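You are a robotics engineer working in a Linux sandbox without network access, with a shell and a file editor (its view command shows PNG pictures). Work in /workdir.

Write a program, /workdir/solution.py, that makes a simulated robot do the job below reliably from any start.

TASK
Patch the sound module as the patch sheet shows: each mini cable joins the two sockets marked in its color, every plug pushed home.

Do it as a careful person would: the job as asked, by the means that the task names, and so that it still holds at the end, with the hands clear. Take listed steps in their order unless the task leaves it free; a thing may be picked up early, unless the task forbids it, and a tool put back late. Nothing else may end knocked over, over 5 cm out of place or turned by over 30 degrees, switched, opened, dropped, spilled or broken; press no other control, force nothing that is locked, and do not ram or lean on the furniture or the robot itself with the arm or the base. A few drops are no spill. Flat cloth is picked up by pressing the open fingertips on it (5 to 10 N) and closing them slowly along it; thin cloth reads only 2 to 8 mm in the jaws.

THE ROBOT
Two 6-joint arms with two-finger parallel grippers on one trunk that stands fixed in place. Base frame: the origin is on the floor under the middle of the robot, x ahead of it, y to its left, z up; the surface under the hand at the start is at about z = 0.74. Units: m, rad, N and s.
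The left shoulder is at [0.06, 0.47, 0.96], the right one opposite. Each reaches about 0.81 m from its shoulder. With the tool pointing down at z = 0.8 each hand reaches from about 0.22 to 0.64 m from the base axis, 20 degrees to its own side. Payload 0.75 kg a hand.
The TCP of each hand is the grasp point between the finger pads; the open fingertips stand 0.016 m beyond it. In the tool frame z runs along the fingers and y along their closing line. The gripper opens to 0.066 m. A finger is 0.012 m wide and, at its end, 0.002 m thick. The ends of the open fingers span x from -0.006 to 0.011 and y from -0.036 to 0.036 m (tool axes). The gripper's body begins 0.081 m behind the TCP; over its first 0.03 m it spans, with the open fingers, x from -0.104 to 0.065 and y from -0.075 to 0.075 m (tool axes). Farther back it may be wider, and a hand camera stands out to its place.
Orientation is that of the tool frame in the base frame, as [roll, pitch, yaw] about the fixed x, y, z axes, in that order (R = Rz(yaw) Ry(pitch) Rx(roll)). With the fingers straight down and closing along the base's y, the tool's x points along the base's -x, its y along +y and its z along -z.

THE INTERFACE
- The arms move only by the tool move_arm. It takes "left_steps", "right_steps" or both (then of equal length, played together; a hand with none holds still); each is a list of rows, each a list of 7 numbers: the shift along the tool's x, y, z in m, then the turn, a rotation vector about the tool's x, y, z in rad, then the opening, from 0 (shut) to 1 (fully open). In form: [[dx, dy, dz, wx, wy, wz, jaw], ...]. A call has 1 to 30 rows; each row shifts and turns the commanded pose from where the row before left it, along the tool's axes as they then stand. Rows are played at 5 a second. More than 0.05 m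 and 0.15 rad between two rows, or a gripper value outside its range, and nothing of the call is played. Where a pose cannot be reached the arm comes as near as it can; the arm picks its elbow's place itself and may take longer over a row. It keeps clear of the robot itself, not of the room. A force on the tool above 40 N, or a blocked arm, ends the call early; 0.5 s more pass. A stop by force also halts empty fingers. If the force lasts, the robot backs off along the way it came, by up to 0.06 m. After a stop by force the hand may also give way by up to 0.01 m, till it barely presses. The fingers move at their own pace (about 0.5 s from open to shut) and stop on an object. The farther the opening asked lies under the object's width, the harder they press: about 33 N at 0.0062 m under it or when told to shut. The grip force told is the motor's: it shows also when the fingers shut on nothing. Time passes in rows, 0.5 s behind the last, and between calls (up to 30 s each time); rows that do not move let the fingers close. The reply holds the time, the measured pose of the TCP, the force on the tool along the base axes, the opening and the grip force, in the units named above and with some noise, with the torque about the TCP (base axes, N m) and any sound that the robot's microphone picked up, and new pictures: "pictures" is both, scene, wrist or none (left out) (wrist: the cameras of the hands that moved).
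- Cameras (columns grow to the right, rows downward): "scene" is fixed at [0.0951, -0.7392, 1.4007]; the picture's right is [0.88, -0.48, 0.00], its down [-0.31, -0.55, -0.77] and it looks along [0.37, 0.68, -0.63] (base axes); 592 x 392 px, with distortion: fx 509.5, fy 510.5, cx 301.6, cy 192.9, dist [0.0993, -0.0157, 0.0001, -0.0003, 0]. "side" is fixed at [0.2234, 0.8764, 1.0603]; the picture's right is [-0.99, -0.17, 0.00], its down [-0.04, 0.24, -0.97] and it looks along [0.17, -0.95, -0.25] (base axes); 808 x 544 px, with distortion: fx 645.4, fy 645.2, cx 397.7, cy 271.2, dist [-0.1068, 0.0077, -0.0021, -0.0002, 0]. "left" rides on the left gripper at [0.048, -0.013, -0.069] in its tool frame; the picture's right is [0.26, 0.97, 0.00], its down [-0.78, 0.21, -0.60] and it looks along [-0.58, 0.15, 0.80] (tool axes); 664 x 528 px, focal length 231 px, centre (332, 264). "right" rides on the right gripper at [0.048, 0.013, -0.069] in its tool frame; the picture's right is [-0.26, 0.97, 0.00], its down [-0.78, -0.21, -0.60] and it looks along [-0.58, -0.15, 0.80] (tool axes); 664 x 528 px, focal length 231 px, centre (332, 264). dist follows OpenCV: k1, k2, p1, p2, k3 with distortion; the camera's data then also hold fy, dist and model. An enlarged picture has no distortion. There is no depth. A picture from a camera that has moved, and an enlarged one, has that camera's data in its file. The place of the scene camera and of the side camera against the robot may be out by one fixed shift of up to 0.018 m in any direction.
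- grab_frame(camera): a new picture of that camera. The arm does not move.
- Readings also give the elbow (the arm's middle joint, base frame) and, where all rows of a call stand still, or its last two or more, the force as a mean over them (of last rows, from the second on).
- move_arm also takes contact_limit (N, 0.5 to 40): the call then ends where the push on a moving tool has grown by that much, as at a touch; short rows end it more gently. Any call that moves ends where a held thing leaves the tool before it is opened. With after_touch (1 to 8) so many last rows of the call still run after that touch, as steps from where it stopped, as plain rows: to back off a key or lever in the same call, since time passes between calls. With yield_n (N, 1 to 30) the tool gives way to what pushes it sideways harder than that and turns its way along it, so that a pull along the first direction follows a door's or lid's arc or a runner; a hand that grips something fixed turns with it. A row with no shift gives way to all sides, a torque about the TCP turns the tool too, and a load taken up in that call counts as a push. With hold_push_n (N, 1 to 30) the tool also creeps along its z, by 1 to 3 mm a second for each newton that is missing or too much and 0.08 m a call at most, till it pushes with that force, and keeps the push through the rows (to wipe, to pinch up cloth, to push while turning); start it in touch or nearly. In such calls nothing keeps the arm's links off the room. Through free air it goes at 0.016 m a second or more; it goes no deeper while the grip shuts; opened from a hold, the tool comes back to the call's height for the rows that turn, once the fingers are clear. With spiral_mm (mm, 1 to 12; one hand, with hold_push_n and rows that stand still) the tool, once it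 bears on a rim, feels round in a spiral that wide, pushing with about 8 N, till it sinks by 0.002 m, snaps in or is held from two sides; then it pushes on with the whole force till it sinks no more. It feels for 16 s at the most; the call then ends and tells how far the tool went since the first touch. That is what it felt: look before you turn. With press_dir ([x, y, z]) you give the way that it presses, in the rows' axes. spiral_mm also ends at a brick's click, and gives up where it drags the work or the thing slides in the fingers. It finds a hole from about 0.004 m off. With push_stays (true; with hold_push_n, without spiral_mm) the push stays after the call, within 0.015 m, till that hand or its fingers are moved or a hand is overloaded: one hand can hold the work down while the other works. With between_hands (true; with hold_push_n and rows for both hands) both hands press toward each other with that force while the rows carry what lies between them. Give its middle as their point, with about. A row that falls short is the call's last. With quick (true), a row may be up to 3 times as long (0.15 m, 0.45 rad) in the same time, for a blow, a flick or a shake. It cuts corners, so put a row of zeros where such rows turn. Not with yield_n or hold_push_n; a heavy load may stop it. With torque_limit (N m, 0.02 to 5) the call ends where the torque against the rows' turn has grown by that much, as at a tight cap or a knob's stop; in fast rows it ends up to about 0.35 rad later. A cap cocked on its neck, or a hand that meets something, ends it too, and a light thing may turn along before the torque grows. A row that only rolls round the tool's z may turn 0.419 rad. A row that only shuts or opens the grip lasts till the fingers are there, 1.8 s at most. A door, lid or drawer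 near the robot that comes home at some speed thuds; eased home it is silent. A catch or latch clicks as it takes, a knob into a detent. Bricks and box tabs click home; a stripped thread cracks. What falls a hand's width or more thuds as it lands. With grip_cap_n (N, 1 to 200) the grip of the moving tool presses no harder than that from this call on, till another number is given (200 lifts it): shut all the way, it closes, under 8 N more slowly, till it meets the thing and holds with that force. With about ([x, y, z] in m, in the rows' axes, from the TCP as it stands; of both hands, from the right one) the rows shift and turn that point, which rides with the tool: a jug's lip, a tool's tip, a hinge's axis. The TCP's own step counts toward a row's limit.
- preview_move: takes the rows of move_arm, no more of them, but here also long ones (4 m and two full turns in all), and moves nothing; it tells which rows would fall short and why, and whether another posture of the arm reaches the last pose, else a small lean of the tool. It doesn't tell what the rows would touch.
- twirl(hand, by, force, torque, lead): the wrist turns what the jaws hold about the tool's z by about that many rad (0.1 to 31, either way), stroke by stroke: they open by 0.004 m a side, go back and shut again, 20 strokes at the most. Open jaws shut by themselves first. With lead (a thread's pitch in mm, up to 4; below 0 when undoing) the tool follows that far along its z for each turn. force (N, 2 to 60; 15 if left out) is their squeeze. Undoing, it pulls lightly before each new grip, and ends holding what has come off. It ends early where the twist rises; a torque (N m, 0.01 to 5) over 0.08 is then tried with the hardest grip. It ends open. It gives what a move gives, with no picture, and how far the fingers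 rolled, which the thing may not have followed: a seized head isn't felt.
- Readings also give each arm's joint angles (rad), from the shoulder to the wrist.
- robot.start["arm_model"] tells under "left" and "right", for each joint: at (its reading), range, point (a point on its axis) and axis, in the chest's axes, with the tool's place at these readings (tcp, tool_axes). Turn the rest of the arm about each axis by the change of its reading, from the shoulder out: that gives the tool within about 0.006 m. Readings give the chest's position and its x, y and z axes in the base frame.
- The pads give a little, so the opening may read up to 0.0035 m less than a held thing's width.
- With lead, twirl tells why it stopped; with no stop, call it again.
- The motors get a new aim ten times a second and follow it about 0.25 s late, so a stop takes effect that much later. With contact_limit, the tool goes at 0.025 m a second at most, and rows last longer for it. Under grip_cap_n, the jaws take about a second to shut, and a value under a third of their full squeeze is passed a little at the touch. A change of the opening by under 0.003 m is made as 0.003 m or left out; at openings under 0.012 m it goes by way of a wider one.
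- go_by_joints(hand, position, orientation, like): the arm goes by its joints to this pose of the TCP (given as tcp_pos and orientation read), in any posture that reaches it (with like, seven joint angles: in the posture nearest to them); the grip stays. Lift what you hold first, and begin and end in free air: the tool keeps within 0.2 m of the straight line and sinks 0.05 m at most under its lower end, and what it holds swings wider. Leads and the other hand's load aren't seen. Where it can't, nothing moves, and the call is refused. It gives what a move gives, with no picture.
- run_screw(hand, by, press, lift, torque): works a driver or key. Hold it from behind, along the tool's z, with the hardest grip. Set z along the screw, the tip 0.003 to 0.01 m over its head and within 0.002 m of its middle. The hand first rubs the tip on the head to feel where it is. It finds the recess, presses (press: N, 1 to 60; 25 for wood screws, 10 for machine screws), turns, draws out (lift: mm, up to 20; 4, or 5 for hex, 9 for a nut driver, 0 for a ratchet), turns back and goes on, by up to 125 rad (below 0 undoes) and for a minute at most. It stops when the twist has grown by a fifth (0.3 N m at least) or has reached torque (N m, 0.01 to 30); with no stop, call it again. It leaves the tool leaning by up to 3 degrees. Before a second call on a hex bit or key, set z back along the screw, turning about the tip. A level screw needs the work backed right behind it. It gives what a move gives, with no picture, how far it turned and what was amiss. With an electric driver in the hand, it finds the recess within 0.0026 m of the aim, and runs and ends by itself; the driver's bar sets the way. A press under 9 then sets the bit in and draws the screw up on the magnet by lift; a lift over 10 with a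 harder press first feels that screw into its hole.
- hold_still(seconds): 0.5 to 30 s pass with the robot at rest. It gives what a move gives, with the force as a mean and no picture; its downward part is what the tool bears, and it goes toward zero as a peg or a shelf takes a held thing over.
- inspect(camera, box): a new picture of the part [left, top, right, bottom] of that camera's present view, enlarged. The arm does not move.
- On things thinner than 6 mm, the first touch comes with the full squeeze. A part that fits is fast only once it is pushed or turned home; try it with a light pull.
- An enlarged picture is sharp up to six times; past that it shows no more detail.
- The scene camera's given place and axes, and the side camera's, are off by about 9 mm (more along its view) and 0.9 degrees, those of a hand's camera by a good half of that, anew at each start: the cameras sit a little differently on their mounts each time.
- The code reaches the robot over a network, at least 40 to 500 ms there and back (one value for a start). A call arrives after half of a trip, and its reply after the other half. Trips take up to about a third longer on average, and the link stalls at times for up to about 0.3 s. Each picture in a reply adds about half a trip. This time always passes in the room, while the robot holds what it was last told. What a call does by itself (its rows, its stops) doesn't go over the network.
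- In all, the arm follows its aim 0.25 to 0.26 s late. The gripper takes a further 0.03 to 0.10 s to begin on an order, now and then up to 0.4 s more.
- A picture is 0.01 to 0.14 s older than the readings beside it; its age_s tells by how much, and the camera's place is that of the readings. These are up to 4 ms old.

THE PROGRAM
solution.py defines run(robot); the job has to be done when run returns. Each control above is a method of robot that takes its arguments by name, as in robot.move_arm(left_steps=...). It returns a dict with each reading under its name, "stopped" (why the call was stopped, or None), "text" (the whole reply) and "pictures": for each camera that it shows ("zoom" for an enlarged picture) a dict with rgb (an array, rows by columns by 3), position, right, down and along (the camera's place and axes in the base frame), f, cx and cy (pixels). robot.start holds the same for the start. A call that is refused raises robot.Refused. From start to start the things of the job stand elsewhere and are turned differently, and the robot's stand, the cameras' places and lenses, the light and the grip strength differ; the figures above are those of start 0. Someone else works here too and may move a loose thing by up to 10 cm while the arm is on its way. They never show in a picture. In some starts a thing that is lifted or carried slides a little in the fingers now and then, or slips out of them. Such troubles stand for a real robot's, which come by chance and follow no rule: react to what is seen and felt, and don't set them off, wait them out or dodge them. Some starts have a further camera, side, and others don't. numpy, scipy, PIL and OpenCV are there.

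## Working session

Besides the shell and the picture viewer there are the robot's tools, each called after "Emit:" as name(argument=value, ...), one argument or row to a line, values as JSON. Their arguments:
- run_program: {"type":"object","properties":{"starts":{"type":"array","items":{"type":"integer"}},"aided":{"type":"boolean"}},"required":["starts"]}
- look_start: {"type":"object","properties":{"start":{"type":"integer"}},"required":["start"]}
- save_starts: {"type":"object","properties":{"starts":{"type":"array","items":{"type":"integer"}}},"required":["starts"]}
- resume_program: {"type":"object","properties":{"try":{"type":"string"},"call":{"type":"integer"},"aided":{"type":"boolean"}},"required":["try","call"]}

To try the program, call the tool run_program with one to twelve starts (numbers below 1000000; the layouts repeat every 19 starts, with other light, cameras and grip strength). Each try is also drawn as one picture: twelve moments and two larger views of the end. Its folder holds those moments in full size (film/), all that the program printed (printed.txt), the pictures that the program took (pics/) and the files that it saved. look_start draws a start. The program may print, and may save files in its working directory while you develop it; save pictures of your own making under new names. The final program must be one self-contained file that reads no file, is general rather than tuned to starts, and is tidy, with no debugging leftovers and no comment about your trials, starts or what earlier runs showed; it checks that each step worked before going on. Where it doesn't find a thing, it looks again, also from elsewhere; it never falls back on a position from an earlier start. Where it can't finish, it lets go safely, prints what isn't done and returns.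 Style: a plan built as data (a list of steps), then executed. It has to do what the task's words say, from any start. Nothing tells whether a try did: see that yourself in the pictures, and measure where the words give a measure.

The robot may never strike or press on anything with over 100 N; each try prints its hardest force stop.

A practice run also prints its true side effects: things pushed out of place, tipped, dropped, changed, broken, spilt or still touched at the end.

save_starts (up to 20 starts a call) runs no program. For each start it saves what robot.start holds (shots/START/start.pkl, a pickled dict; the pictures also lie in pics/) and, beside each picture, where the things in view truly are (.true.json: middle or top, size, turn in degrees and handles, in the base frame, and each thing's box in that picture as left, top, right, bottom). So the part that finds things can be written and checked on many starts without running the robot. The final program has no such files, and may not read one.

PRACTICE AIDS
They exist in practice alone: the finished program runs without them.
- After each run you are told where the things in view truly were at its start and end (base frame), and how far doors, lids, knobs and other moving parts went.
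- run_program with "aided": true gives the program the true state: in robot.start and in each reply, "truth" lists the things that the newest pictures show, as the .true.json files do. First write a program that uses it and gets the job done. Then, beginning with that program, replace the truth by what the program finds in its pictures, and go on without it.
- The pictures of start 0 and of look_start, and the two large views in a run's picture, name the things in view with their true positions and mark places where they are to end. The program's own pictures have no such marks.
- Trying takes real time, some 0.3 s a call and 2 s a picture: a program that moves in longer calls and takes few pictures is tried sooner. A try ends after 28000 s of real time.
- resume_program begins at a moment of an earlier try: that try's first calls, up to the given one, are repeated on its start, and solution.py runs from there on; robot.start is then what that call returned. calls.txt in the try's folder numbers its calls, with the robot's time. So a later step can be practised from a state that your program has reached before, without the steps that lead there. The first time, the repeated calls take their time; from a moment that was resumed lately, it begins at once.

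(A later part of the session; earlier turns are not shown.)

```bash
cd /workdir && cat src/a_geometry.py src/b_arm.py src/c_picture.py
```

```text
import functools
import itertools

import cv2
import numpy as np
from scipy.spatial.transform import Rotation

HANDS = ("left", "right")
OTHER = {"left": "right", "right": "left"}
SIDE = {"left": 1, "right": -1}
X, Y, Z = np.eye(3)
DEG = np.pi / 180


class Trouble(Exception):
    """A step did not have its effect."""


# ------------------------------------------------------------------ geometry

def length(v):
    return np.linalg.norm(v, axis=-1)


def unit(v):
    return v / np.maximum(length(v), 1e-12)[..., None]


def frame(rotation=np.eye(3), position=(0, 0, 0)):
    """A 4 x 4 pose, or a stack of them."""
    stack = np.broadcast_shapes(np.shape(rotation)[:-2], np.shape(position)[:-1])
    pose = np.zeros(stack + (4, 4))
    pose[..., :3, :3], pose[..., :3, 3], pose[..., 3, 3] = rotation, position, 1
    return pose


def shift(vector):
    return frame(position=vector)


def inverse(pose):
    return np.linalg.inv(pose)


def carry(pose, points):
    """Points given in a frame, expressed in that frame's parent."""
    return np.asarray(points) @ pose[:3, :3].T + pose[:3, 3]


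def rotation(vector):
    vector = np.asarray(vector, float)
    matrices = Rotation.from_rotvec(vector.reshape(-1, 3)).as_matrix()
    return matrices.reshape(vector.shape + (3,))


def about(axis, angle):
    return rotation(np.multiply.outer(angle, axis))


def rotation_vector(pose):
    return Rotation.from_matrix(pose[..., :3, :3]).as_rotvec()


def aligning(a, b):
    """The smallest rotation that takes direction a to direction b."""
    normal = np.cross(a, b) + 1e-9 * X
    return rotation(unit(normal) * np.arctan2(length(normal), np.dot(a, b)))


def blend(a, b, parts):
    """Poses at the given parts of the straight way from pose a to pose b."""
    turn = np.multiply.outer(parts, rotation_vector(inverse(a) @ b))
    way = np.multiply.outer(parts, b[:3, 3] - a[:3, 3])
    return frame(a[:3, :3] @ rotation(turn), a[:3, 3] + way)


def attitude(heading, pitch, roll=0.0):
    """Tool axes: fingers raised from straight down by pitch, toward heading."""
    return about(Z, heading) @ about(Y, np.pi - pitch) @ about(Z, roll)


def combinations(*choices):
    """One flat array for each list of choices, covering all their combinations."""
    return [grid.ravel() for grid in np.meshgrid(*choices, indexing="ij")]



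def retracted(pose, distance):
    return pose @ shift(-distance * Z)


def level(direction):
    return unit(direction * (1, 1, 0))

# ---------------------------------------------------------------------- arms

UPPER_ARM, FOREARM, HAND = np.hypot(0.3, 0.06), 0.3, 0.2
ELBOW_OFFSET = np.arctan2(0.06, 0.3)
# Working ranges: the elbow and the wrist stay bent, away from their singularities.
JOINT_LOW = np.array([-2.6, -1.5, ELBOW_OFFSET + 0.3, -2.95, 0.25, -2.95])
JOINT_HIGH = np.array([2.6, 1.17, 2.9, 2.95, 2.1, 2.95])
# How far friction lets each joint rest behind its command.
JOINT_PLAY = np.array([0.004, 0.017, 0.008, 0.005, 0.006, 0.004])
JOINT_STIFFNESS = np.array([160, 215, 440, 52, 110, 50])
FULL_OPENING = 0.066
FINGER_END, FINGER_MIDDLE = 0.016, 0.0045


def hand_spheres(side, opening):
    """Spheres (x, y, z, radius) that cover a hand, in its tool frame."""
    spheres = [(0, 0, -0.14, 0.04), (0, 0, -0.19, 0.036),
               (0.054, -0.014 * side, -0.078, 0.016), (0.036, -0.013 * side, -0.092, 0.012),
               (-0.087, 0, -0.116, 0.026), (-0.05, 0, -0.118, 0.022)]
    spheres += [(0, y, -0.103, 0.027) for y in (-0.052, -0.018, 0.018, 0.052)]
    for z, radius in ((0.012, 0.004), (0.002, 0.007), (-0.012, 0.011), (-0.032, 0.017), (-0.058, 0.023)):
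        aside = opening / 2 + 0.7 * radius - 0.002
        spheres += [(FINGER_MIDDLE, sign * aside, z, radius) for sign in (-1, 1)]
    return np.array(spheres)


class Arm:
    """One arm's kinematics and its latest readings."""

    def __init__(self, name, start):
        self.name, self.side = name, SIDE[name]
        self.shoulder = np.array(start["chest position"]) + (0.06, 0.47 * self.side, 0)
        self.lead = np.zeros(6)
        self.jaw = 1.0
        self.grip = None
        self.read(start)
        self.lens = Picture(start["pictures"][name])
        self.mount = inverse(self.pose) @ self.lens.pose
        self.home = self.solve(frame(attitude(-0.5 * self.side, 25 * DEG), (0.3, 0.24 * self.side, 1.1)))[0]

    def read(self, reply):
        turn = Rotation.from_euler("xyz", reply[self.name + "_orientation"])
        self.pose = frame(turn.as_matrix(), reply[self.name + "_tcp_pos"])
        self.joints = self.solve(self.pose)[0]
        self.opening = reply[self.name + "_opening"]
        self.force = np.array(reply[self.name + "_wrist_force"])  # DEV

    def links(self, joints):
        """The tool's pose and the elbow's place for joint angles."""
        q = np.moveaxis(joints, -1, 0)
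        waist = about(Z, q[0])
        upper, fore = waist @ about(Y, q[1] + ELBOW_OFFSET), waist @ about(Y, q[1] + q[2])
        tool = fore @ about(Z, q[3]) @ about(Y, q[4]) @ about(Z, q[5])
        elbow = self.shoulder + UPPER_ARM * upper[..., 2]
        return frame(tool, elbow + FOREARM * fore[..., 2] + HAND * tool[..., 2]), elbow

    def solve(self, pose):
        """Joint angles for a tool pose, and their least margin (negative: out of reach)."""
        wrist = pose[..., :3, 3] - HAND * pose[..., :3, 2] - self.shoulder
        cosine = (length(wrist) ** 2 - UPPER_ARM ** 2 - FOREARM ** 2) / (2 * UPPER_ARM * FOREARM)
        bend = np.arccos(np.clip(cosine, -1, 1))
        waist = np.arctan2(wrist[..., 1], wrist[..., 0])
        lean = (np.arctan2(length(wrist[..., :2]), wrist[..., 2])
                - np.arctan2(FOREARM * np.sin(bend), UPPER_ARM + FOREARM * np.cos(bend)))
        w = about(Y, -lean - bend) @ about(Z, -waist) @ pose[..., :3, :3]
        joints = np.stack([waist, lean - ELBOW_OFFSET, bend + ELBOW_OFFSET,
                           np.arctan2(w[..., 1, 2], w[..., 0, 2]),
                           np.arccos(np.clip(w[..., 2, 2], -1, 1)),
                           np.arctan2(w[..., 2, 1], -w[..., 2, 0])], -1)
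        return joints, np.minimum(joints - JOINT_LOW, JOINT_HIGH - joints).min(-1)

    def spheres(self, joints, opening=None):
        """Centres and radii of spheres that cover the hand and the arm."""
        pose, elbow = self.links(joints)
        hand = hand_spheres(self.side, self.opening if opening is None else opening)
        centres = hand[:, :3] @ np.swapaxes(pose[..., :3, :3], -1, -2) + pose[..., None, :3, 3]
        wrist = pose[..., :3, 3] - HAND * pose[..., :3, 2]
        arm = [wrist + (elbow - wrist) * part for part in (0.2, 0.4, 0.6, 0.8, 1)]
        return np.concatenate([centres, np.stack(arm, -2)], -2), np.r_[hand[:, 3], [0.04] * len(arm)]

    def aims(self, track):
        """Joint commands for a track, from the present one on: each joint is led by its play."""
        aims, lead = [self.joints + self.lead], self.lead
        for before, joints in zip([self.joints, *track], track):
            lead = np.clip(lead + 10 * (joints - before), -JOINT_PLAY, JOINT_PLAY)
            aims.append(joints + lead)
        return np.array(aims)

    def give(self, force):
        """How far the joints give way when the tool exerts a force."""
        places = self.links(self.joints + 1e-6 * np.eye(7, 6))[0][:, :3, 3]
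        return (places[:6] - places[6]) @ force / 1e-6 / JOINT_STIFFNESS

    def steps(self, track):
        """Shifts and turns, in the tool's axes, from each pose of a joint track to the next."""
        poses = self.links(track)[0]
        steps = inverse(poses[:-1]) @ poses[1:]
        return np.c_[steps[:, :3, 3], rotation_vector(steps)]


# ------------------------------------------------------------------ pictures

# Colours as (log red/green, log blue/green).
COLOURS = {"yellow": (0.28, -1.12), "green": (-0.29, -0.42), "red": (1.0, -0.26),
           "purple": (0.38, 0.35), "blue": (-0.15, 0.19), "orange": (0.7, -0.9)}
BACKGROUND = [(0.04, -0.05), (0.12, -0.22), (0.26, -0.48), (0.38, -0.62), (0.47, -0.5), (0.3, -0.25), (0, -0.25)]


def sample(image, pixels):
    """The image's values at pixel positions of any array shape."""
    shape = pixels.shape[:-1]
    grid = np.clip(pixels, -1e4, 1e4).astype(np.float32).reshape(-1, shape[-1], 2)
    values = cv2.remap(image, grid[..., 0], grid[..., 1], cv2.INTER_LINEAR, borderMode=cv2.BORDER_REPLICATE)
    return values.reshape(shape + image.shape[2:])


def blur(image, sigma):
    return cv2.GaussianBlur(image.astype(np.float32), (0, 0), sigma)


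def peaks(scores, offsets):
    """For each row of scores: the offset of its peak, between samples, and the peak's height."""
    k = np.clip(scores.argmax(1), 1, len(offsets) - 2)
    before, top, after = (scores[np.arange(len(k)), k + i] for i in (-1, 0, 1))
    part = np.clip(0.5 * (before - after) / np.minimum(before - 2 * top + after, -1e-9), -1, 1)
    return offsets[k] + part * (offsets[1] - offsets[0]), top


def colour_tables():
    """For each colour, a table from chroma (50 cells a unit, 0 in the middle) to likeness, 0 to 1."""
    chroma = np.stack(np.meshgrid(*[np.arange(-100, 101) / 50] * 2), -1)[:, :, None]
    gaps = {name: length(chroma - np.outer((0.8, 1, 1.2), colour)).min(2) for name, colour in COLOURS.items()}
    background = length(chroma - BACKGROUND).min(2)
    rivals = {name: np.min([background] + [gaps[other] for other in gaps if other != name], 0) for name in gaps}
    return {name: np.clip(0.5 + 1.1 * (rivals[name] - gaps[name]) / (rivals[name] + gaps[name]), 0, 1).astype(np.float32)
            for name in gaps}


COLOUR_TABLES = colour_tables()


class Picture:
    """A hand camera's picture, with its pinhole model and its pose in the base frame."""

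    def __init__(self, data):
        self.rgb, self.focus = data["rgb"], data["f"]
        self.centre = np.array([data["cx"], data["cy"]]) - 0.5
        self.size = np.array(self.rgb.shape[1::-1])
        axes = Rotation.from_matrix(np.transpose([data["right"], data["down"], data["along"]]))
        self.pose = frame(axes.as_matrix(), data["position"])
        self.smooth = blur(self.rgb, 0.8) + 12
        self.level = 0.5 * (self.smooth.min(2) + self.smooth.mean(2))
        self.hidden = np.zeros(self.level.shape, np.uint8)

    def pixel(self, points):
        return points[..., :2] / np.maximum(points[..., 2:], 1e-4) * self.focus + self.centre

    def ray(self, pixels):
        slope = (pixels - self.centre) / self.focus
        return unit(np.concatenate([slope, np.ones_like(slope[..., :1])], -1))

    def slope(self, points, across):
        """How far points move across the picture, in given directions, per metre of their shift."""
        depth = points[:, 2:]
        return np.c_[across, -(across * points[:, :2]).sum(1, keepdims=True) / depth] * self.focus / depth

    def shows(self, pixels, border=1):
        return ((pixels >= border) & (pixels <= self.size - 1 - border)).all(-1)

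    def hide(self, corners):
        """Mark what lies behind the hull of these points as hidden."""
        cv2.fillConvexPoly(self.hidden, cv2.convexHull(self.pixel(corners).round().astype(np.int32)), 1)

    def clear(self, pixels):
        return sample(self.hidden, pixels) == 0

    def likeness(self, colour):
        """How much each pixel looks like this colour, from 0 to 1."""
        chroma = np.log(self.smooth[..., ::2] / self.smooth[..., 1:2])
        return sample(COLOUR_TABLES[colour], 100 + 50 * chroma)
```

```bash
cd /workdir && cat src/d_board.py src/e_plug.py
```

```text
# ------------------------------------------- the panel, the sheet, the fingers

TABLE_Z, PANEL_Z = 0.74, 0.785
SHEET_SLOPE, SHEET_FOOT, SHEET_TOP, SHEET_SIDE = 61 * DEG, -0.204, 0.097, 0.21
# Sockets as (row, column): row 0 is at the front, column 0 on the left.
SOCKETS = [(row, column) for row in range(3) for column in range(6) if row < 2 or column > 3]


def edge(start, end, light, count):
    """Rows of (point, tangent, direction to the light side) along a straight edge."""
    return np.c_[np.linspace(start, end, count), np.tile([*unit(np.subtract(end, start)), *light], (count, 1))]


def edge_pixels(picture, pose, edges):
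    """Pixels of edge points, their normals in the picture, and pixels per metre across them."""
    points, tangents, light = edges[:, :3], edges[:, 3:6], edges[:, 6:]
    seen = picture.pixel(carry(pose, points))
    across = unit((picture.pixel(carry(pose, points + 1e-4 * tangents)) - seen)[:, ::-1] * (1, -1))
    scale = ((picture.pixel(carry(pose, points + 1e-4 * light)) - seen) * across).sum(1) * 1e4
    return seen, across * np.sign(scale)[:, None], abs(scale)


def fit_edges(picture, pose, edges, reaches, stiffness=(1e4,) * 3 + (1e2,) * 3, anchor=None):
    """Pull a rigid model's edges onto the picture's: its pose in the camera, hits and hit rate."""
    offsets = np.linspace(-1, 1, 25)
    for reach in reaches:
        seen, across, scale = edge_pixels(picture, pose, edges)
        shown = picture.shows(seen, 4) & (carry(pose, edges[:, :3])[:, 2] > 0.02) & picture.clear(seen)
        if shown.sum() < 20:
            return pose, 0, 0
        points, seen, across = edges[shown, :3], seen[shown], across[shown]
        span = np.maximum(scale[shown] * reach, 2.5)
        line = seen[:, None] + across[:, None] * np.outer(span, offsets)[..., None]
        light, dark = (sample(picture.level, line + sign * across[:, None]) for sign in (1, -1))
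        rise = (light - dark) / light.mean(1, keepdims=True)
        offset, strength = peaks(rise * (1 - 0.4 * offsets ** 2), offsets)
        found, sharp = seen + across * (offset * span)[:, None], strength > 0.08
        for narrowing in 0.7 ** np.arange(6):
            placed = carry(pose, points)
            miss = ((found - picture.pixel(placed)) * across).sum(1)
            slope = picture.slope(placed, across)
            weight = sharp / (1 + (miss / np.maximum(0.4, 0.5 * span * narrowing)) ** 2) ** 2
            pose = stepped(pose, np.c_[slope, np.cross(placed, slope)], miss, weight, stiffness, anchor)
    hits = sharp & (abs(miss) < 0.8)
    return pose, hits.sum(), hits.mean()


def stepped(pose, slopes, misses, weights, stiffness, anchor=None):
    """The pose after one least-squares step; a stiffness holds it toward the anchor."""
    drift = np.eye(4) if anchor is None else pose @ inverse(anchor)
    pull = slopes.T * weights
    step = np.linalg.solve(pull @ slopes + np.diag(stiffness),
                           pull @ misses - stiffness * np.r_[drift[:3, 3], rotation_vector(drift)])
    return frame(rotation(step[3:]), step[:3]) @ pose


class Board:
    """A light, flat face with the sockets as dark dots, column lines, headers and a border.

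    Its frame has x along the columns, y to the left and z out of the face.
    """

    def __init__(self, pitch, radius, header, back, side):
        self.pitch, self.radius = np.array(pitch), radius
        self.dots = np.array([[(r - 1) * pitch[0], (2.5 - c) * pitch[1], 0] for r, c in SOCKETS])
        turns = about(Z, np.arange(16) * np.pi / 8)
        edges = [np.c_[dot + radius * turns[..., 0], turns[..., 1], turns[..., 0]] for dot in self.dots]
        front, rear = header + 0.004, back - 0.005
        for sign in (-1, 1):
            for y in np.arange(-2, 3) * pitch[1] + sign * 0.0004:
                edges.append(edge((front, y, 0), (rear, y, 0), sign * Y, 10))
            edges.append(edge((front, sign * side, 0), (rear, sign * side, 0), -sign * Y, 20))
        for y in (np.arange(6) - 2.5) * pitch[1]:
            edges.append(edge((header, y - 0.4 * pitch[1], 0), (header, y + 0.4 * pitch[1], 0), X, 8))
        self.edges = np.vstack(edges + [edge((back, -0.95 * side, 0), (back, 0.95 * side, 0), -X, 30)])

    def fit(self, picture, pose):
        return fit_edges(picture, pose, self.edges, (0.003, 0.002, 0.001, 0.001))

    def dark_dots(self, picture, guess, spread):
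        """Places in the guessed plane where the picture shows dots of the right size."""
        cell = self.radius / 6
        half = self.pitch * (1.6, 3.1) + spread
        x, y = np.meshgrid(*(np.arange(-h, h, cell / 2) for h in half), indexing="ij")
        pixels = picture.pixel(carry(guess, np.stack([x, y, 0 * x], -1)))
        flat = np.where(picture.shows(pixels), np.log(sample(picture.level, pixels)), 0)
        flat = blur(cv2.resize(flat, None, fx=0.5, fy=0.5, interpolation=cv2.INTER_AREA), 0.8)
        cells = np.stack(np.indices(flat.shape)[::-1], -1)
        contrast = np.sort([sample(flat, cells + 8.5 * way) - sample(flat, cells + 4 * way)
                            for way in about(Z, np.arange(12) * np.pi / 6)[:, :2, 0]], 0).clip(None, 0.6)
        score = contrast[1] - 0.3 * (contrast[10] - contrast[1]) + 0.1 * contrast.mean(0).clip(0)
        tops = np.argwhere((score == cv2.dilate(score, np.ones((11, 11)))) & (score > 0.04))
        return (tops[np.argsort(-score[tuple(tops.T)])[:40]] + 0.25) * cell - half

    @staticmethod
    def pose_from_dots(picture, guess, dots, pixels):
        pose, dots, across = guess, np.repeat(dots, 2, 0), np.tile(np.eye(2), (len(dots), 1))
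        for narrowing in 0.6 ** np.arange(8):
            placed = carry(pose, dots)
            metres = placed[:, 2] / picture.focus
            miss = ((np.repeat(pixels, 2, 0) - picture.pixel(placed)) * across).sum(1) * metres
            slope = picture.slope(placed, across) * metres[:, None]
            weight = 1 / (1 + (miss / (0.03 * narrowing + 0.001)) ** 2)
            pose = stepped(pose, np.c_[slope, np.cross(placed, slope)], miss, weight, (1e-3,) * 3 + (1e-4,) * 3, guess)
        return pose

    def find(self, picture, guess, spread):
        """The board's pose in the camera's frame, within spread of the guess, or None."""
        places = self.dark_dots(picture, guess, spread)
        seen, model = places @ (1, 1j), self.dots[:, :2] @ (1, 1j)
        matches = set()
        for a, b in itertools.permutations(seen, 2):
            twist = (b - a) / (1j * self.pitch[1])
            if abs(abs(twist) - 1) > 0.25 or abs(np.angle(twist)) > 0.45:
                continue
            for dot in model[abs(model - a) < 1.3 * spread]:
                gaps = abs((a + twist * (model - dot))[:, None] - seen)
                near = gaps.min(1) < 0.005 + 0.05 * abs(model - dot)
                if near.sum() >= 3:
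                    matches.add(tuple(np.where(near, gaps.argmin(1), -1)))
        steps = [step for step in (seen[:5, None] - model).ravel() if abs(step) < min(spread, 0.045)]
        fits = [self.fit(picture, guess @ shift((step.real, step.imag, 0))) for step in [0j] + steps[:5]]
        for match in map(np.array, sorted(matches, key=lambda m: m.count(-1))[:4]):
            pixels = picture.pixel(carry(guess, np.c_[places, 0 * seen.real][match[match >= 0]]))
            fits.append(self.fit(picture, self.pose_from_dots(picture, guess, self.dots[match >= 0], pixels)))
        best = max(fits, key=lambda fit: fit[1])
        # The pattern repeats: where the guess is loose, the neighbouring readings must fit worse.
        for _ in range(3 if spread > 0.02 else 0):
            rivals = [self.fit(picture, best[0] @ shift([*step, 0]))
                      for step in [(0, 1), (0, -1), (1, 0), (-1, 0)] * self.pitch]
            if max(fit[1] for fit in rivals) <= best[1]:
                break
            best = max(rivals, key=lambda fit: fit[1])
        self.last = best  # DEV
        return best[0] if best[1] >= (70 if spread > 0.02 else 30) and best[2] >= 0.42 else None


PANEL = Board((0.046, 0.048), 0.0061, header=-0.0761, back=0.073, side=0.1485)
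SHEET = Board((0.0472, 0.0622), 0.0085, header=-0.0747, back=0.064, side=0.188)


def finger_edges(opening, sign):
    """The outline of one finger's end as the hand's camera sees it, in the tool frame."""
    edges = np.vstack([edge((0.0008, 0, 0.016), (0.0075, 0, 0.016), Z, 6),
                       edge((-0.0013, 0, 0.014), (-0.0071, 0, -0.019), -X, 14),
                       edge((0.0117, -0.0012, 0.010), (0.0155, 0.0042, -0.006), X + Y, 10)])
    edges[:, 1] += opening / 2
    return edges * np.tile((1, sign, 1), 3)


def finger_corners(opening, sign):
    """Points whose hull is what one finger hides from the hand's camera."""
    corners = np.array([(-0.001, 0, 0.0165), (0.009, 0, 0.0165), (-0.013, 0, -0.052),
                        (0.023, 0.015, -0.038), (0, 0.04, -0.05)])
    return (corners + opening / 2 * Y) * (1, sign, 1)


def find_mount(picture, mount, opening):
    """The camera's true pose in the tool frame, from where it sees the open fingertips; or None."""
    edges = np.vstack([finger_edges(opening, sign) for sign in (-1, 1)])
    tool = inverse(mount)
    across = 3 * edge_pixels(picture, tool, edges)[1]
    shifts = np.transpose(combinations(*[np.linspace(-0.012, 0.012, 19)] * 3))
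    pixels = picture.pixel(carry(tool, edges[:, :3]) + shifts[:, None])
    contrast = np.log(sample(picture.level, pixels + across) / sample(picture.level, pixels - across))
    best = shift(shifts[contrast.clip(-0.5, 0.7).sum(1).argmax()]) @ tool
    pose, _, rate = fit_edges(picture, best, edges, (0.002, 0.001, 0.001), (1e4,) * 3 + (5e3,) * 3, tool)
    return inverse(pose) if rate > 0.7 else None


# --------------------------------------------------------------------- plugs
# A plug's frame has its origin at the pin's tip and its z along the pin, away from the cable.

PIN, BARREL_END, PLUG_END = 0.014, 0.040, 0.050
PIN_RADIUS, BARREL_RADIUS = 0.00175, 0.0055
PLUG_MIDDLE = 0.027


def plug_frame(point, axis, back=0.0):
    """The frame of a plug whose axis passes through point, so far back from its tip."""
    return frame(aligning(Z, axis), point + back * axis)


def on_axis(plug, back):
    return plug[:3, 3] - np.multiply.outer(back, plug[:3, 2])


def plug_radius(back):
    return np.interp(back, (0, 0.0025, PIN, PIN + 1e-6, BARREL_END, BARREL_END + 1e-6, PLUG_END, PLUG_END + 1e-6),
                     (0.001, PIN_RADIUS, PIN_RADIUS, BARREL_RADIUS, BARREL_RADIUS, 0.0045, 0.0028, PIN_RADIUS))


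SIDE_BACKS = np.r_[np.linspace(0.0152, 0.0388, 12), np.linspace(0.0415, 0.0488, 4), np.linspace(0.0035, 0.011, 4)]
RIM_ANGLES = np.array([-72, -58, -44, -31, 31, 44, 58, 72]) * DEG
ON_PIN = np.r_[np.tile(SIDE_BACKS < PIN, 2), np.zeros(len(RIM_ANGLES), bool)]
ON_RIM = np.arange(len(ON_PIN)) >= 2 * len(SIDE_BACKS)


def plug_outline(plug):
    """Points of a plug's silhouette and tangents, seen from the origin: both sides and the front rim."""
    tip, axis = plug[:3, 3], plug[:3, 2]
    side = unit(np.cross(axis, tip))
    near = np.cross(axis, side)
    radius = plug_radius(SIDE_BACKS)[:, None]
    lean = radius / abs(tip @ near)
    points = [on_axis(plug, SIDE_BACKS) + radius * (sign * side * np.sqrt(1 - lean.clip(0, 1) ** 2) + lean * near)
              for sign in (-1, 1)]
    tangents = [np.tile(-sign * axis, (len(SIDE_BACKS), 1)) for sign in (-1, 1)]
    rim = on_axis(plug, PIN)
    bulge = near * np.sign(rim @ axis)
    sine, cosine = np.sin(RIM_ANGLES)[:, None], np.cos(RIM_ANGLES)[:, None]
    return (np.vstack(points + [rim + BARREL_RADIUS * (sine * side + cosine * bulge)]),
            np.vstack(tangents + [cosine * side - sine * bulge]))


def nudged(plug, step):
    """The plug shifted by step[:3] and turned about its middle by step[3:]."""
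    return plug_frame(on_axis(plug, PLUG_MIDDLE) + step[:3], unit(plug[:3, 2] + plug[:3, :2] @ step[3:]), PLUG_MIDDLE)


def fit_plug(picture, likeness, plug, plane, slack):
    """Fit a plug's silhouette to the picture: its frame in the camera and the share that matches.

    The plug is expected in the plane z = 0 of the given frame, within slack (metres, radians).
    """
    offsets, steps = np.linspace(-1, 1, 33), np.diag([1e-5] * 3 + [1e-3] * 2)
    for reach in (0.005, 0.003, 0.0015, 0.001, 0.0008):
        points, tangents = plug_outline(plug)
        if not points[:, 2].min() > 0.03:
            return plug, 0
        seen, scale = picture.pixel(points), picture.focus / points[:, 2].mean()
        outward = unit((picture.pixel(points + 1e-4 * tangents) - seen)[:, ::-1] * (-1, 1))[:, None]
        span, step = max(reach * scale, 2.5), max(reach * scale / 16, 0.7)
        line = seen[:, None] + outward * span * offsets[:, None]
        inner, outer = (sample(picture.smooth, line + sign * step * outward) for sign in (-1, 1))
        contrast = length(inner - outer) / length(inner).mean(1, keepdims=True)
        inner, outer = (sample(likeness, line + sign * (step + 1.8) * outward) for sign in (-1, 1))
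        gate = np.where(ON_PIN[:, None], 0.5 * (reach < 0.002), np.clip(inner - 0.7 * outer, 0, 0.7) / 0.7)
        offset, strength = peaks(np.sqrt(contrast) * gate * (1 - 0.3 * offsets ** 2), offsets)
        shown = picture.shows(seen, 3) & picture.clear(seen)
        found, sharp = seen + outward[:, 0] * (offset * span)[:, None], shown & (strength > 0.08)
        noise = 0.25 + 0.00004 * scale

        def misses(plug):
            across = ((picture.pixel(plug_outline(plug)[0]) - found) * outward[:, 0]).sum(1)
            height = (on_axis(plug, PLUG_MIDDLE) - plane[:3, 3]) @ plane[:3, 2]
            return np.r_[across / noise, height / slack[0], plug[:3, 2] @ plane[:3, 2] / slack[1]]

        for narrowing in (1, 0.5, 0.25, 0.15):
            miss = misses(plug)
            slopes = np.transpose([(misses(nudged(plug, step)) - miss) / step.max() for step in steps])
            width = max(1.5, 0.6 * span * narrowing / noise)
            weight = np.r_[sharp * np.where(ON_PIN, 0.15, 0.3) / (1 + (miss[:-2] / width) ** 2) ** 2, 1, 1]
            pull = slopes.T * weight * (1 if reach < 0.002 else np.r_[np.full(len(sharp), width ** -2), 1, 1])
            plug = nudged(plug, -np.linalg.solve(pull @ slopes + np.diag([1e4] * 3 + [10] * 2), pull @ miss))
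    hits = sharp & (abs(misses(plug)[:-2]) < 3)
    fit_plug.last = found, hits, shown  # DEV
    if (hits & ON_RIM).sum() < 3 or (hits & ~ON_PIN).sum() < 14:
        return plug, 0
    return plug, hits[~ON_PIN].sum() / shown[~ON_PIN].sum()


@functools.cache
def plug_template(angle, cell):
    """Weights that reward a plug's colour on its body and punish it around; centred on its middle."""
    half = int(0.034 / cell) + 1
    x, y = (np.indices((6 * half + 3,) * 2) - (3 * half + 1)) * cell / 3
    back = PLUG_MIDDLE - x * np.cos(angle) - y * np.sin(angle)
    aside = abs(y * np.cos(angle) - x * np.sin(angle))
    body = (back > PIN) & (back < 0.058) & (aside < plug_radius(back))
    around = (back > 0.005) & (back < 0.058) & (aside < 0.0095) & ((back < PIN - 0.001) | (aside > plug_radius(back) + 0.001))
    weights = (body / body.sum() - around / around.sum()).astype(np.float32)
    return 9 * cv2.resize(weights, (2 * half + 1,) * 2, interpolation=cv2.INTER_AREA)


def spot_plugs(picture, likeness, plane, spread, swing, scales):
    """Rough frames of plug-shaped patches in a plane, the likeliest first.

    They lie within spread of the plane's origin and point within swing of its x.
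    """
    cell = 0.0014
    axis = np.arange(-spread - 0.035, spread + 0.035, cell)
    x, y = np.meshgrid(axis, axis, indexing="ij")
    points = carry(plane, np.stack([x, y, 0 * x], -1))
    pixels = picture.pixel(points)
    soft = blur(likeness, max(0.3, 0.4 * cell * picture.focus / length(plane[:3, 3])))
    flat = sample(soft, pixels) * picture.shows(pixels) * (np.hypot(x, y) < spread + 0.035)
    rows, columns = np.nonzero(blur(flat, 2) > 0.55)
    if not len(rows):
        return []
    window = np.s_[max(0, rows.min() - 25):rows.max() + 25, max(0, columns.min() - 25):columns.max() + 25]
    flat, points = flat[window], points[window]
    angles = np.arange(-swing, swing + 0.01, 12 * DEG)
    kinds = list(itertools.product(angles, scales))
    scores = np.array([cv2.filter2D(flat, -1, plug_template(angle, cell / scale)) for angle, scale in kinds])
    best = scores.max(0)
    tops = np.argwhere((best == cv2.dilate(best, np.ones((13, 13)))) & (best > 0.33))
    plugs = []
    for i, j in tops[np.argsort(-best[tuple(tops.T)])[:4]]:
        angle, scale = kinds[scores[:, i, j].argmax()]
        plugs.append(plug_frame(points[i, j] / scale, plane[:3, :3] @ about(Z, angle)[:, 0], PLUG_MIDDLE))
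    return plugs
```

```bash
cd /workdir && cat src/f_world.py src/g_rig.py src/h_survey.py
```

```text
# ------------------------------------------------------------------ obstacles

class World:
    """What is known of the room: boxes for the arms to keep clear of."""

    def __init__(self):
        self.panel = self.sheet = None
        self.seated = {}

    def socket(self, socket):
        return carry(self.panel, PANEL.dots[SOCKETS.index(socket)])

    def plug_box(self, socket):
        return frame(self.panel[:3, :3], self.socket(socket) + 0.024 * Z), (0.005, 0.005, 0.024)

    def boxes(self):
        """Poses and half sizes: the table, the robot's deck and bases, the module, its plugs and the sheet."""
        boxes = [(shift((0.7, 0, TABLE_Z - 0.1)), (0.6, 1.5, 0.1)), (shift((0, 0, 0.735)), (0.17, 0.65, 0.1))]
        boxes += [(shift((0.06, 0.47 * side, 0.92)), (0.08, 0.08, 0.09)) for side in (-1, 1)]
        if self.panel is not None:
            boxes += [(self.panel @ shift((-0.009, 0, -0.025)), (0.092, 0.166, 0.025)),
                      (self.panel @ shift((0.052, 0.048, 0.009)), (0.011, 0.083, 0.009))]
            boxes += [self.plug_box(socket) for socket in self.seated]
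        if self.sheet is not None:
            half = (SHEET_TOP - SHEET_FOOT) / 2
            boxes.append((self.sheet @ shift((SHEET_FOOT + half, 0, -0.1)), (half, SHEET_SIDE, 0.1)))
        return boxes

    def gaps(self, arm, joints, opening=None, boxes=None):
        """For each posture, the arm's gap to each box (last axis); negative where they overlap."""
        centres, radii = arm.spheres(joints, opening)
        gaps = []
        for pose, half in boxes or self.boxes():
            beyond = abs((centres - pose[:3, 3]) @ pose[:3, :3]) - half
            gaps.append((length(beyond.clip(0)) + beyond.max(-1).clip(None, 0) - radii).min(-1))
        return np.stack(gaps, -1)


def crowding(gaps, room):
    """A cost that grows as gaps fall below room, and steeply where things overlap."""
    return (1 - gaps / room).clip(0) ** 2 + 300 * (-0.003 - gaps).clip(0)


def gap_between(arms, postures):
    """The least gap between the two arms, for each pair of postures."""
    (a, a_radii), (b, b_radii) = (arm.spheres(joints) for arm, joints in zip(arms, postures))
    return (length(a[..., :, None, :] - b[..., None, :, :]) - a_radii[:, None] - b_radii).min((-1, -2))


def shortfall(gaps, wanted):
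    """How far gaps along a way fall below what is wanted, or below what its two ends have."""
    return max(0, (np.minimum(wanted, np.minimum(gaps[0], gaps[-1])) - gaps).max())


# ------------------------------------------------------------ moving, looking

ROW_SHIFT, ROW_TURN, CALL_ROWS = 0.047, 0.142, 30
CABLE_REACH = 0.225
DETOURS = sorted(itertools.product((0, 0.03, 0.07, 0.12, -0.04), (0, 0.04, 0.08, 0.13)), key=length)


class Rig:
    """Both arms: straight moves, routes around obstacles, pushes, grips and pictures."""

    def __init__(self, robot, world):
        self.robot, self.world = robot, world
        self.arms = [Arm(name, robot.start) for name in HANDS]
        self.dropped = {}

    def other(self, arm):
        return self.arms[arm is self.arms[0]]

    def read(self, reply):
        for arm in self.arms:
            arm.read(reply)
        return reply

    def check_grips(self):
        lost = [arm for arm in self.arms if arm.grip and arm.opening < 0.004]
        for arm in lost:
            colour, arm.grip = arm.grip.colour, None
            self.dropped[colour] = arm.pose[:3, 3]
        if lost:
            raise Trouble(f"the {colour} cable slipped out of the {lost[0].name} hand")

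    def command(self, aims, **options):
        """One call of move_arm through joint commands for some arms; returns its reply."""
        rows = {arm.name + "_steps": [[*row, arm.jaw] for row in arm.steps(aim).tolist()] for arm, aim in aims.items()}
        reply = self.read(self.robot.move_arm(**rows, **options))
        for arm, aim in aims.items():
            arm.lead = np.zeros(6) if reply["stopped"] else aim[-1] - arm.joints
        return reply

    def play(self, tracks, pace=0.85, eased=False, **options):
        """Play joint tracks of equal length, one for each moving arm.

        pace is the share of full speed. An eased move starts and ends softly, so that cables swing little.
        """
        aims = {arm: arm.aims(track) for arm, track in tracks.items()}
        steps = np.array([arm.steps(aim) for arm, aim in aims.items()])
        sizes = np.maximum(length(steps[..., :3]) / ROW_SHIFT, length(steps[..., 3:]) / ROW_TURN).max(0)
        way = np.r_[0, np.cumsum(sizes + 1e-9)]
        rows = way[-1] / pace * (np.pi / 2 if eased else 1)
        calls = int(rows / CALL_ROWS) + 1
        shares = np.linspace(0, 1, int(rows / calls) + 2)
        for done in range(calls):
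            marks = way[-1] * (done + (np.sin(shares * np.pi / 2) ** 2 if eased else shares)) / calls
            reply = self.command({arm: np.transpose([np.interp(marks, way, joint) for joint in aim.T])
                                  for arm, aim in aims.items()}, **options)
            astray = max(abs(arm.lead).max() for arm in aims)
            for arm in aims:
                arm.lead = arm.lead.clip(-JOINT_PLAY, JOINT_PLAY)
            self.check_grips()
            if reply["stopped"] or astray > 0.15:
                raise Trouble(f"a move ended early ({reply['stopped'] or 'it fell short'})")

    def track(self, arm, poses):
        """Joints through poses that begin near the present one."""
        joints, margin = arm.solve(poses)
        if margin.min() < -0.12 or abs(np.diff([arm.joints, *joints], axis=0)).max() > 0.6:
            raise Trouble(f"the {arm.name} hand cannot go straight there")
        return joints

    def straight(self, arm, pose, pace=0.6, **options):
        """Move the tool along a straight line."""
        self.play({arm: self.track(arm, blend(arm.pose, pose, np.linspace(0, 1, 13)[1:]))}, pace, **options)

    def press(self, arm, poses, forces):
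        """Go through poses, one a row, with the joints wound up to push straight down with these forces."""
        aims = arm.aims(self.track(arm, poses)) + np.outer([0, *forces], arm.give(-Z))
        reply = self.command({arm: aims})
        self.check_grips()
        return reply

    def tether(self, places):
        """The length spanned by a cable that is held at both ends, for the hands at these places."""
        ends = [place for arm, place in zip(self.arms, places) if arm.grip]
        held = [arm.grip.colour for arm in self.arms if arm.grip]
        ends += [self.world.socket(socket) + 0.02 * Z for socket, colour in self.world.seated.items() if colour in held]
        return length(ends[0] - ends[1]) if len(ends) == 2 else np.zeros(len(places[0]))

    def way(self, arm, goal, detour, floor):
        """The way to joint angles, bowed up and inward by a detour: joints, places, and its lack of room."""
        parts = np.linspace(0, 1, 25)
        joints = arm.joints + np.outer(parts, goal - arm.joints)
        poses = arm.links(joints)[0]
        if any(detour):
            bow = np.sin(np.pi * parts)[:, None] ** 0.7
            poses = shift(bow * (detour[0] * Z + detour[1] * level(arm.shoulder - poses[:, :3, 3]))) @ poses
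            joints, margin = arm.solve(poses)
            if margin.min() < min(0, margin[0]) - 0.02 or abs(np.diff(joints, axis=0)).max() > 0.45:
                return joints, poses[:, :3, 3], np.inf
        lack = shortfall(self.world.gaps(arm, joints), 0.035) + shortfall(poses[:, 2, 3] - floor, 0)
        return joints, poses[:, :3, 3], lack

    def route(self, goals, floor=0.0):
        """Move arms to joint goals by the least detours that keep them clear, and above a floor."""
        way = functools.cache(lambda arm, detour: self.way(arm, goals.get(arm, arm.joints), detour, floor))
        choices = itertools.product(*(DETOURS if arm in goals else DETOURS[:1] for arm in self.arms))
        least, best = 0.025, None
        for detours in sorted(choices, key=lambda detours: length(detours).sum()):
            tracks, places, lacks = zip(*map(way, self.arms, detours))
            lack = sum(lacks) + shortfall(CABLE_REACH - self.tether(places), 0)
            if lack < least:
                lack += shortfall(gap_between(self.arms, tracks), 0.04)
            if lack < least:
                least, best = lack, tracks
            if least < 0.003:
                break
        if best is None:
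            raise Trouble("there is no clear way for the hands")
        self.play({arm: track[1:] for arm, track in zip(self.arms, best) if arm in goals},
                  eased=any(arm.grip for arm in goals))

    def cheapest(self, arm, poses, costs, what, room=0.03, further=lambda joints: 0):
        """The joints of the reachable pose that costs least, obstacles and further costs included."""
        joints, margin = arm.solve(poses)
        costs = costs + cramp(margin)
        best = np.argsort(costs)[:150]
        costs = costs[best] + 2 * crowding(self.world.gaps(arm, joints[best]), room).sum(-1) + further(joints[best])
        if costs.min() == np.inf:
            raise Trouble(f"the {arm.name} hand cannot reach {what}")
        return joints[best[costs.argmin()]]

    def wait(self, seconds):
        self.read(self.robot.hold_still(seconds=seconds))
        self.check_grips()

    def set_jaw(self, arm, opening, **options):
        """Open or shut the fingers where the hand stands."""
        arm.jaw = opening / FULL_OPENING
        self.command({arm: np.array([arm.joints + arm.lead] * 2)}, **options)

    def look(self, arm, target=None, size=0.0):
        """A picture from the hand, enlarged to about size metres around a target; fingers marked as hidden."""
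        if target is None:
            picture = Picture(self.robot.grab_frame(camera=arm.name)["pictures"][arm.name])
        else:
            point, lens = carry(inverse(arm.pose @ arm.mount), target), arm.lens
            half = lens.size / 2 * min(1, size * lens.focus / max(point[2], 0.05) / lens.size[1])
            middle = np.clip(lens.pixel(point), half, lens.size - half)
            box = np.r_[middle - half, middle + half].round().astype(int).tolist()
            picture = Picture(self.robot.inspect(camera=arm.name, box=box)["pictures"]["zoom"])
            for sign in [-arm.side] if arm.grip else [-1, 1]:
                picture.hide(carry(inverse(arm.mount), finger_corners(arm.opening, sign)))
        picture.pose = arm.pose @ arm.mount
        return picture


def cramp(margin):
    """A cost for postures near the joints' limits; infinite beyond them."""
    return np.where(margin > 0, (1 - margin / 0.25).clip(0) ** 2, np.inf)


# ------------------------------------------------------------- finding things

def levelled(camera, board, slope=0.0):
    """A board's pose in the base frame, with the tilt error of the camera's pose taken out."""
    seen = camera @ board
    up = seen[:3, :3] @ (np.sin(slope), 0, np.cos(slope))
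    return shift(camera[:3, 3]) @ frame(aligning(up, Z)) @ shift(-camera[:3, 3]) @ seen


def plugs_in(picture, colour, plane, spread, swing, scales, slack):
    """Plugs of a colour in a picture, as frames in the base frame; plane is where to expect them."""
    likeness, plane = picture.likeness(colour), inverse(picture.pose) @ plane
    fits = [fit_plug(picture, likeness, plug, plane, slack)
            for plug in spot_plugs(picture, likeness, plane, spread, swing, scales)]
    return [picture.pose @ plug for plug, share in sorted(fits, key=lambda fit: -fit[1])
            if share > 0.58 and abs(carry(inverse(plane), on_axis(plug, PLUG_MIDDLE))[2]) < 0.06 + slack[0] / 3]


class Survey:
    """Finds the module, the sheet and the loose cables with the hands' cameras."""

    def __init__(self, rig):
        self.rig, self.world, self.arms = rig, rig.world, rig.arms
        self.lying = {}

    def view(self, arm, target, distance, pitch=0.0):
        """Joints that point the hand at a target from a distance, near the wished pitch."""
        turns, tilts, rolls, ways = combinations(np.arange(-90, 91, 15) * DEG, np.arange(-15, 46, 7.5) * DEG,
                                                 np.arange(-90, 91, 30) * DEG, distance * np.array([1, 1.2, 1.45]))
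        poses = frame(attitude(turns, pitch + tilts, rolls), target) @ shift(np.outer(-ways, Z) - 0.02 * X)
        wished = attitude(0, pitch)
        costs = 3 * length(poses[:, :3, 2] - wished[:, 2]) + length(poses[:, :3, 0] - wished[:, 0]) + 2 * ways / distance
        return self.rig.cheapest(arm, poses, costs, "a view", room=0.06)

    def find_module(self):
        """Find the panel from above, and see where each camera sits on its hand."""
        guess, panels, unseen = shift((0.43, 0, PANEL_Z)), [], list(self.arms)
        for pitch, x in ((8, 0.32), (-5, 0.3), (25, 0.34), (15, 0.26)):
            self.rig.route({arm: arm.solve(frame(attitude(0, pitch * DEG), (x, 0.13 * arm.side, 1.1)))[0]
                            for arm in self.arms})
            for arm in self.arms:
                picture = self.rig.look(arm)
                mount = find_mount(picture, arm.mount, arm.opening) if arm in unseen else None
                if mount is not None:
                    arm.mount = mount
                    unseen.remove(arm)
                camera = arm.pose @ arm.mount
                panel = PANEL.find(picture, inverse(camera) @ guess, 0.17)
                if panel is not None:
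                    panels.append(levelled(camera, panel))
            if len(panels) >= 2 and not unseen:
                break
        places = np.array([panel[:3, 3] for panel in panels])
        if unseen or not panels or np.ptp(places, axis=0).max() > 0.06:
            raise Trouble("the module was not seen clearly")
        turn = np.mean([rotation_vector(panel)[2] for panel in panels])
        self.world.panel = frame(about(Z, turn), [*places.mean(0)[:2], PANEL_Z])

    def read_sheet(self):
        """Find the sheet behind the module and read which sockets each colour joins."""
        guess = frame(about(Y, -SHEET_SLOPE), self.world.panel[:3, 3] + (0.22, 0, 0.135))
        self.world.sheet = guess @ shift(0.04 * Z)
        for arm in sorted(self.arms, key=lambda arm: -arm.side * guess[1, 3]) * 2:
            other = self.rig.other(arm)
            self.rig.route({arm: self.view(arm, guess[:3, 3], 0.36, 60 * DEG), other: other.home})
            picture = self.rig.look(arm, guess[:3, 3] - 0.02 * Z, 0.46)
            sheet = SHEET.find(picture, inverse(picture.pose) @ guess, 0.13)
            if sheet is None:
                continue
            guess = levelled(picture.pose, sheet, SHEET_SLOPE)
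            guess[2, 3] = TABLE_Z - SHEET_FOOT * np.sin(SHEET_SLOPE)
            self.world.sheet = guess
            discs = picture.pixel(carry(sheet, SHEET.dots[:, None] + 0.004 * about(Z, np.arange(6))[..., 0]))
            if not (picture.shows(discs) & picture.clear(discs)).all():
                continue
            shares = {colour: sample(picture.likeness(colour), discs).mean(1) for colour in COLOURS}
            wiring = {colour: [socket for socket, part in zip(SOCKETS, share) if part > 0.6]
                      for colour, share in shares.items() if share.max() > 0.6}
            if wiring and all(len(sockets) == 2 for sockets in wiring.values()):
                return wiring
        raise Trouble("the patch sheet could not be read")

    def places(self):
        """Places to search: beside the module first, then all around it and on it."""
        return [carry(self.world.panel, (x, y, TABLE_Z - PANEL_Z))
                for x, y in ((-0.05, 0.3), (-0.05, -0.3), (-0.15, 0.2), (-0.15, -0.2), (-0.15, 0), (0.08, 0.27),
                             (0.08, -0.27), (-0.14, 0.42), (-0.14, -0.42), (0.03, 0.45), (0.03, -0.45), (0, 0.08), (0, -0.08))]

    def note_plugs(self, picture, colour, place, spread, scales):
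        """The plugs of a colour that lie around a place; remembers where they are."""
        plane = shift([*place[:2], TABLE_Z + 0.008])
        plugs = plugs_in(picture, colour, plane, spread, np.pi, scales, (0.015, 0.15))[:2]
        if plugs:
            self.lying[colour] = np.mean([on_axis(plug, PLUG_MIDDLE) for plug in plugs], 0)
        return plugs

    def find_cables(self, colours):
        """Look at the table on both sides of the module and note where the plugs lie."""
        places = dict(zip(self.arms, self.places()))
        self.rig.route({arm: self.view(arm, place, 0.3, 5 * DEG) for arm, place in places.items()})
        for arm, place in places.items():
            picture = self.rig.look(arm, place, 0.46)
            for colour in colours:
                self.note_plugs(picture, colour, place, 0.24, (1,))

    def search(self, colour):
        """Look for a cable where it fell or last lay, then all around; yields pictures and the plugs in them."""
        known = [self.rig.dropped.pop(colour, None), self.lying.get(colour)]
        for place in [place for place in known if place is not None] + self.places():
            place = np.array([*place[:2], TABLE_Z])
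            arm = min(self.arms, key=lambda arm: length(place - arm.shoulder))
            other = self.rig.other(arm)
            over_module = (abs(carry(inverse(self.world.panel), place)[:2]) < (0.13, 0.19)).all()
            arm.jaw = other.jaw = 1.0
            self.rig.route({arm: self.view(arm, place, 0.22 if over_module else 0.15), other: other.home})
            picture = self.rig.look(arm, place, 0.26)
            plugs = self.note_plugs(picture, colour, place, 0.16, (1, 1.2))
            if plugs:
                yield picture, plugs
```

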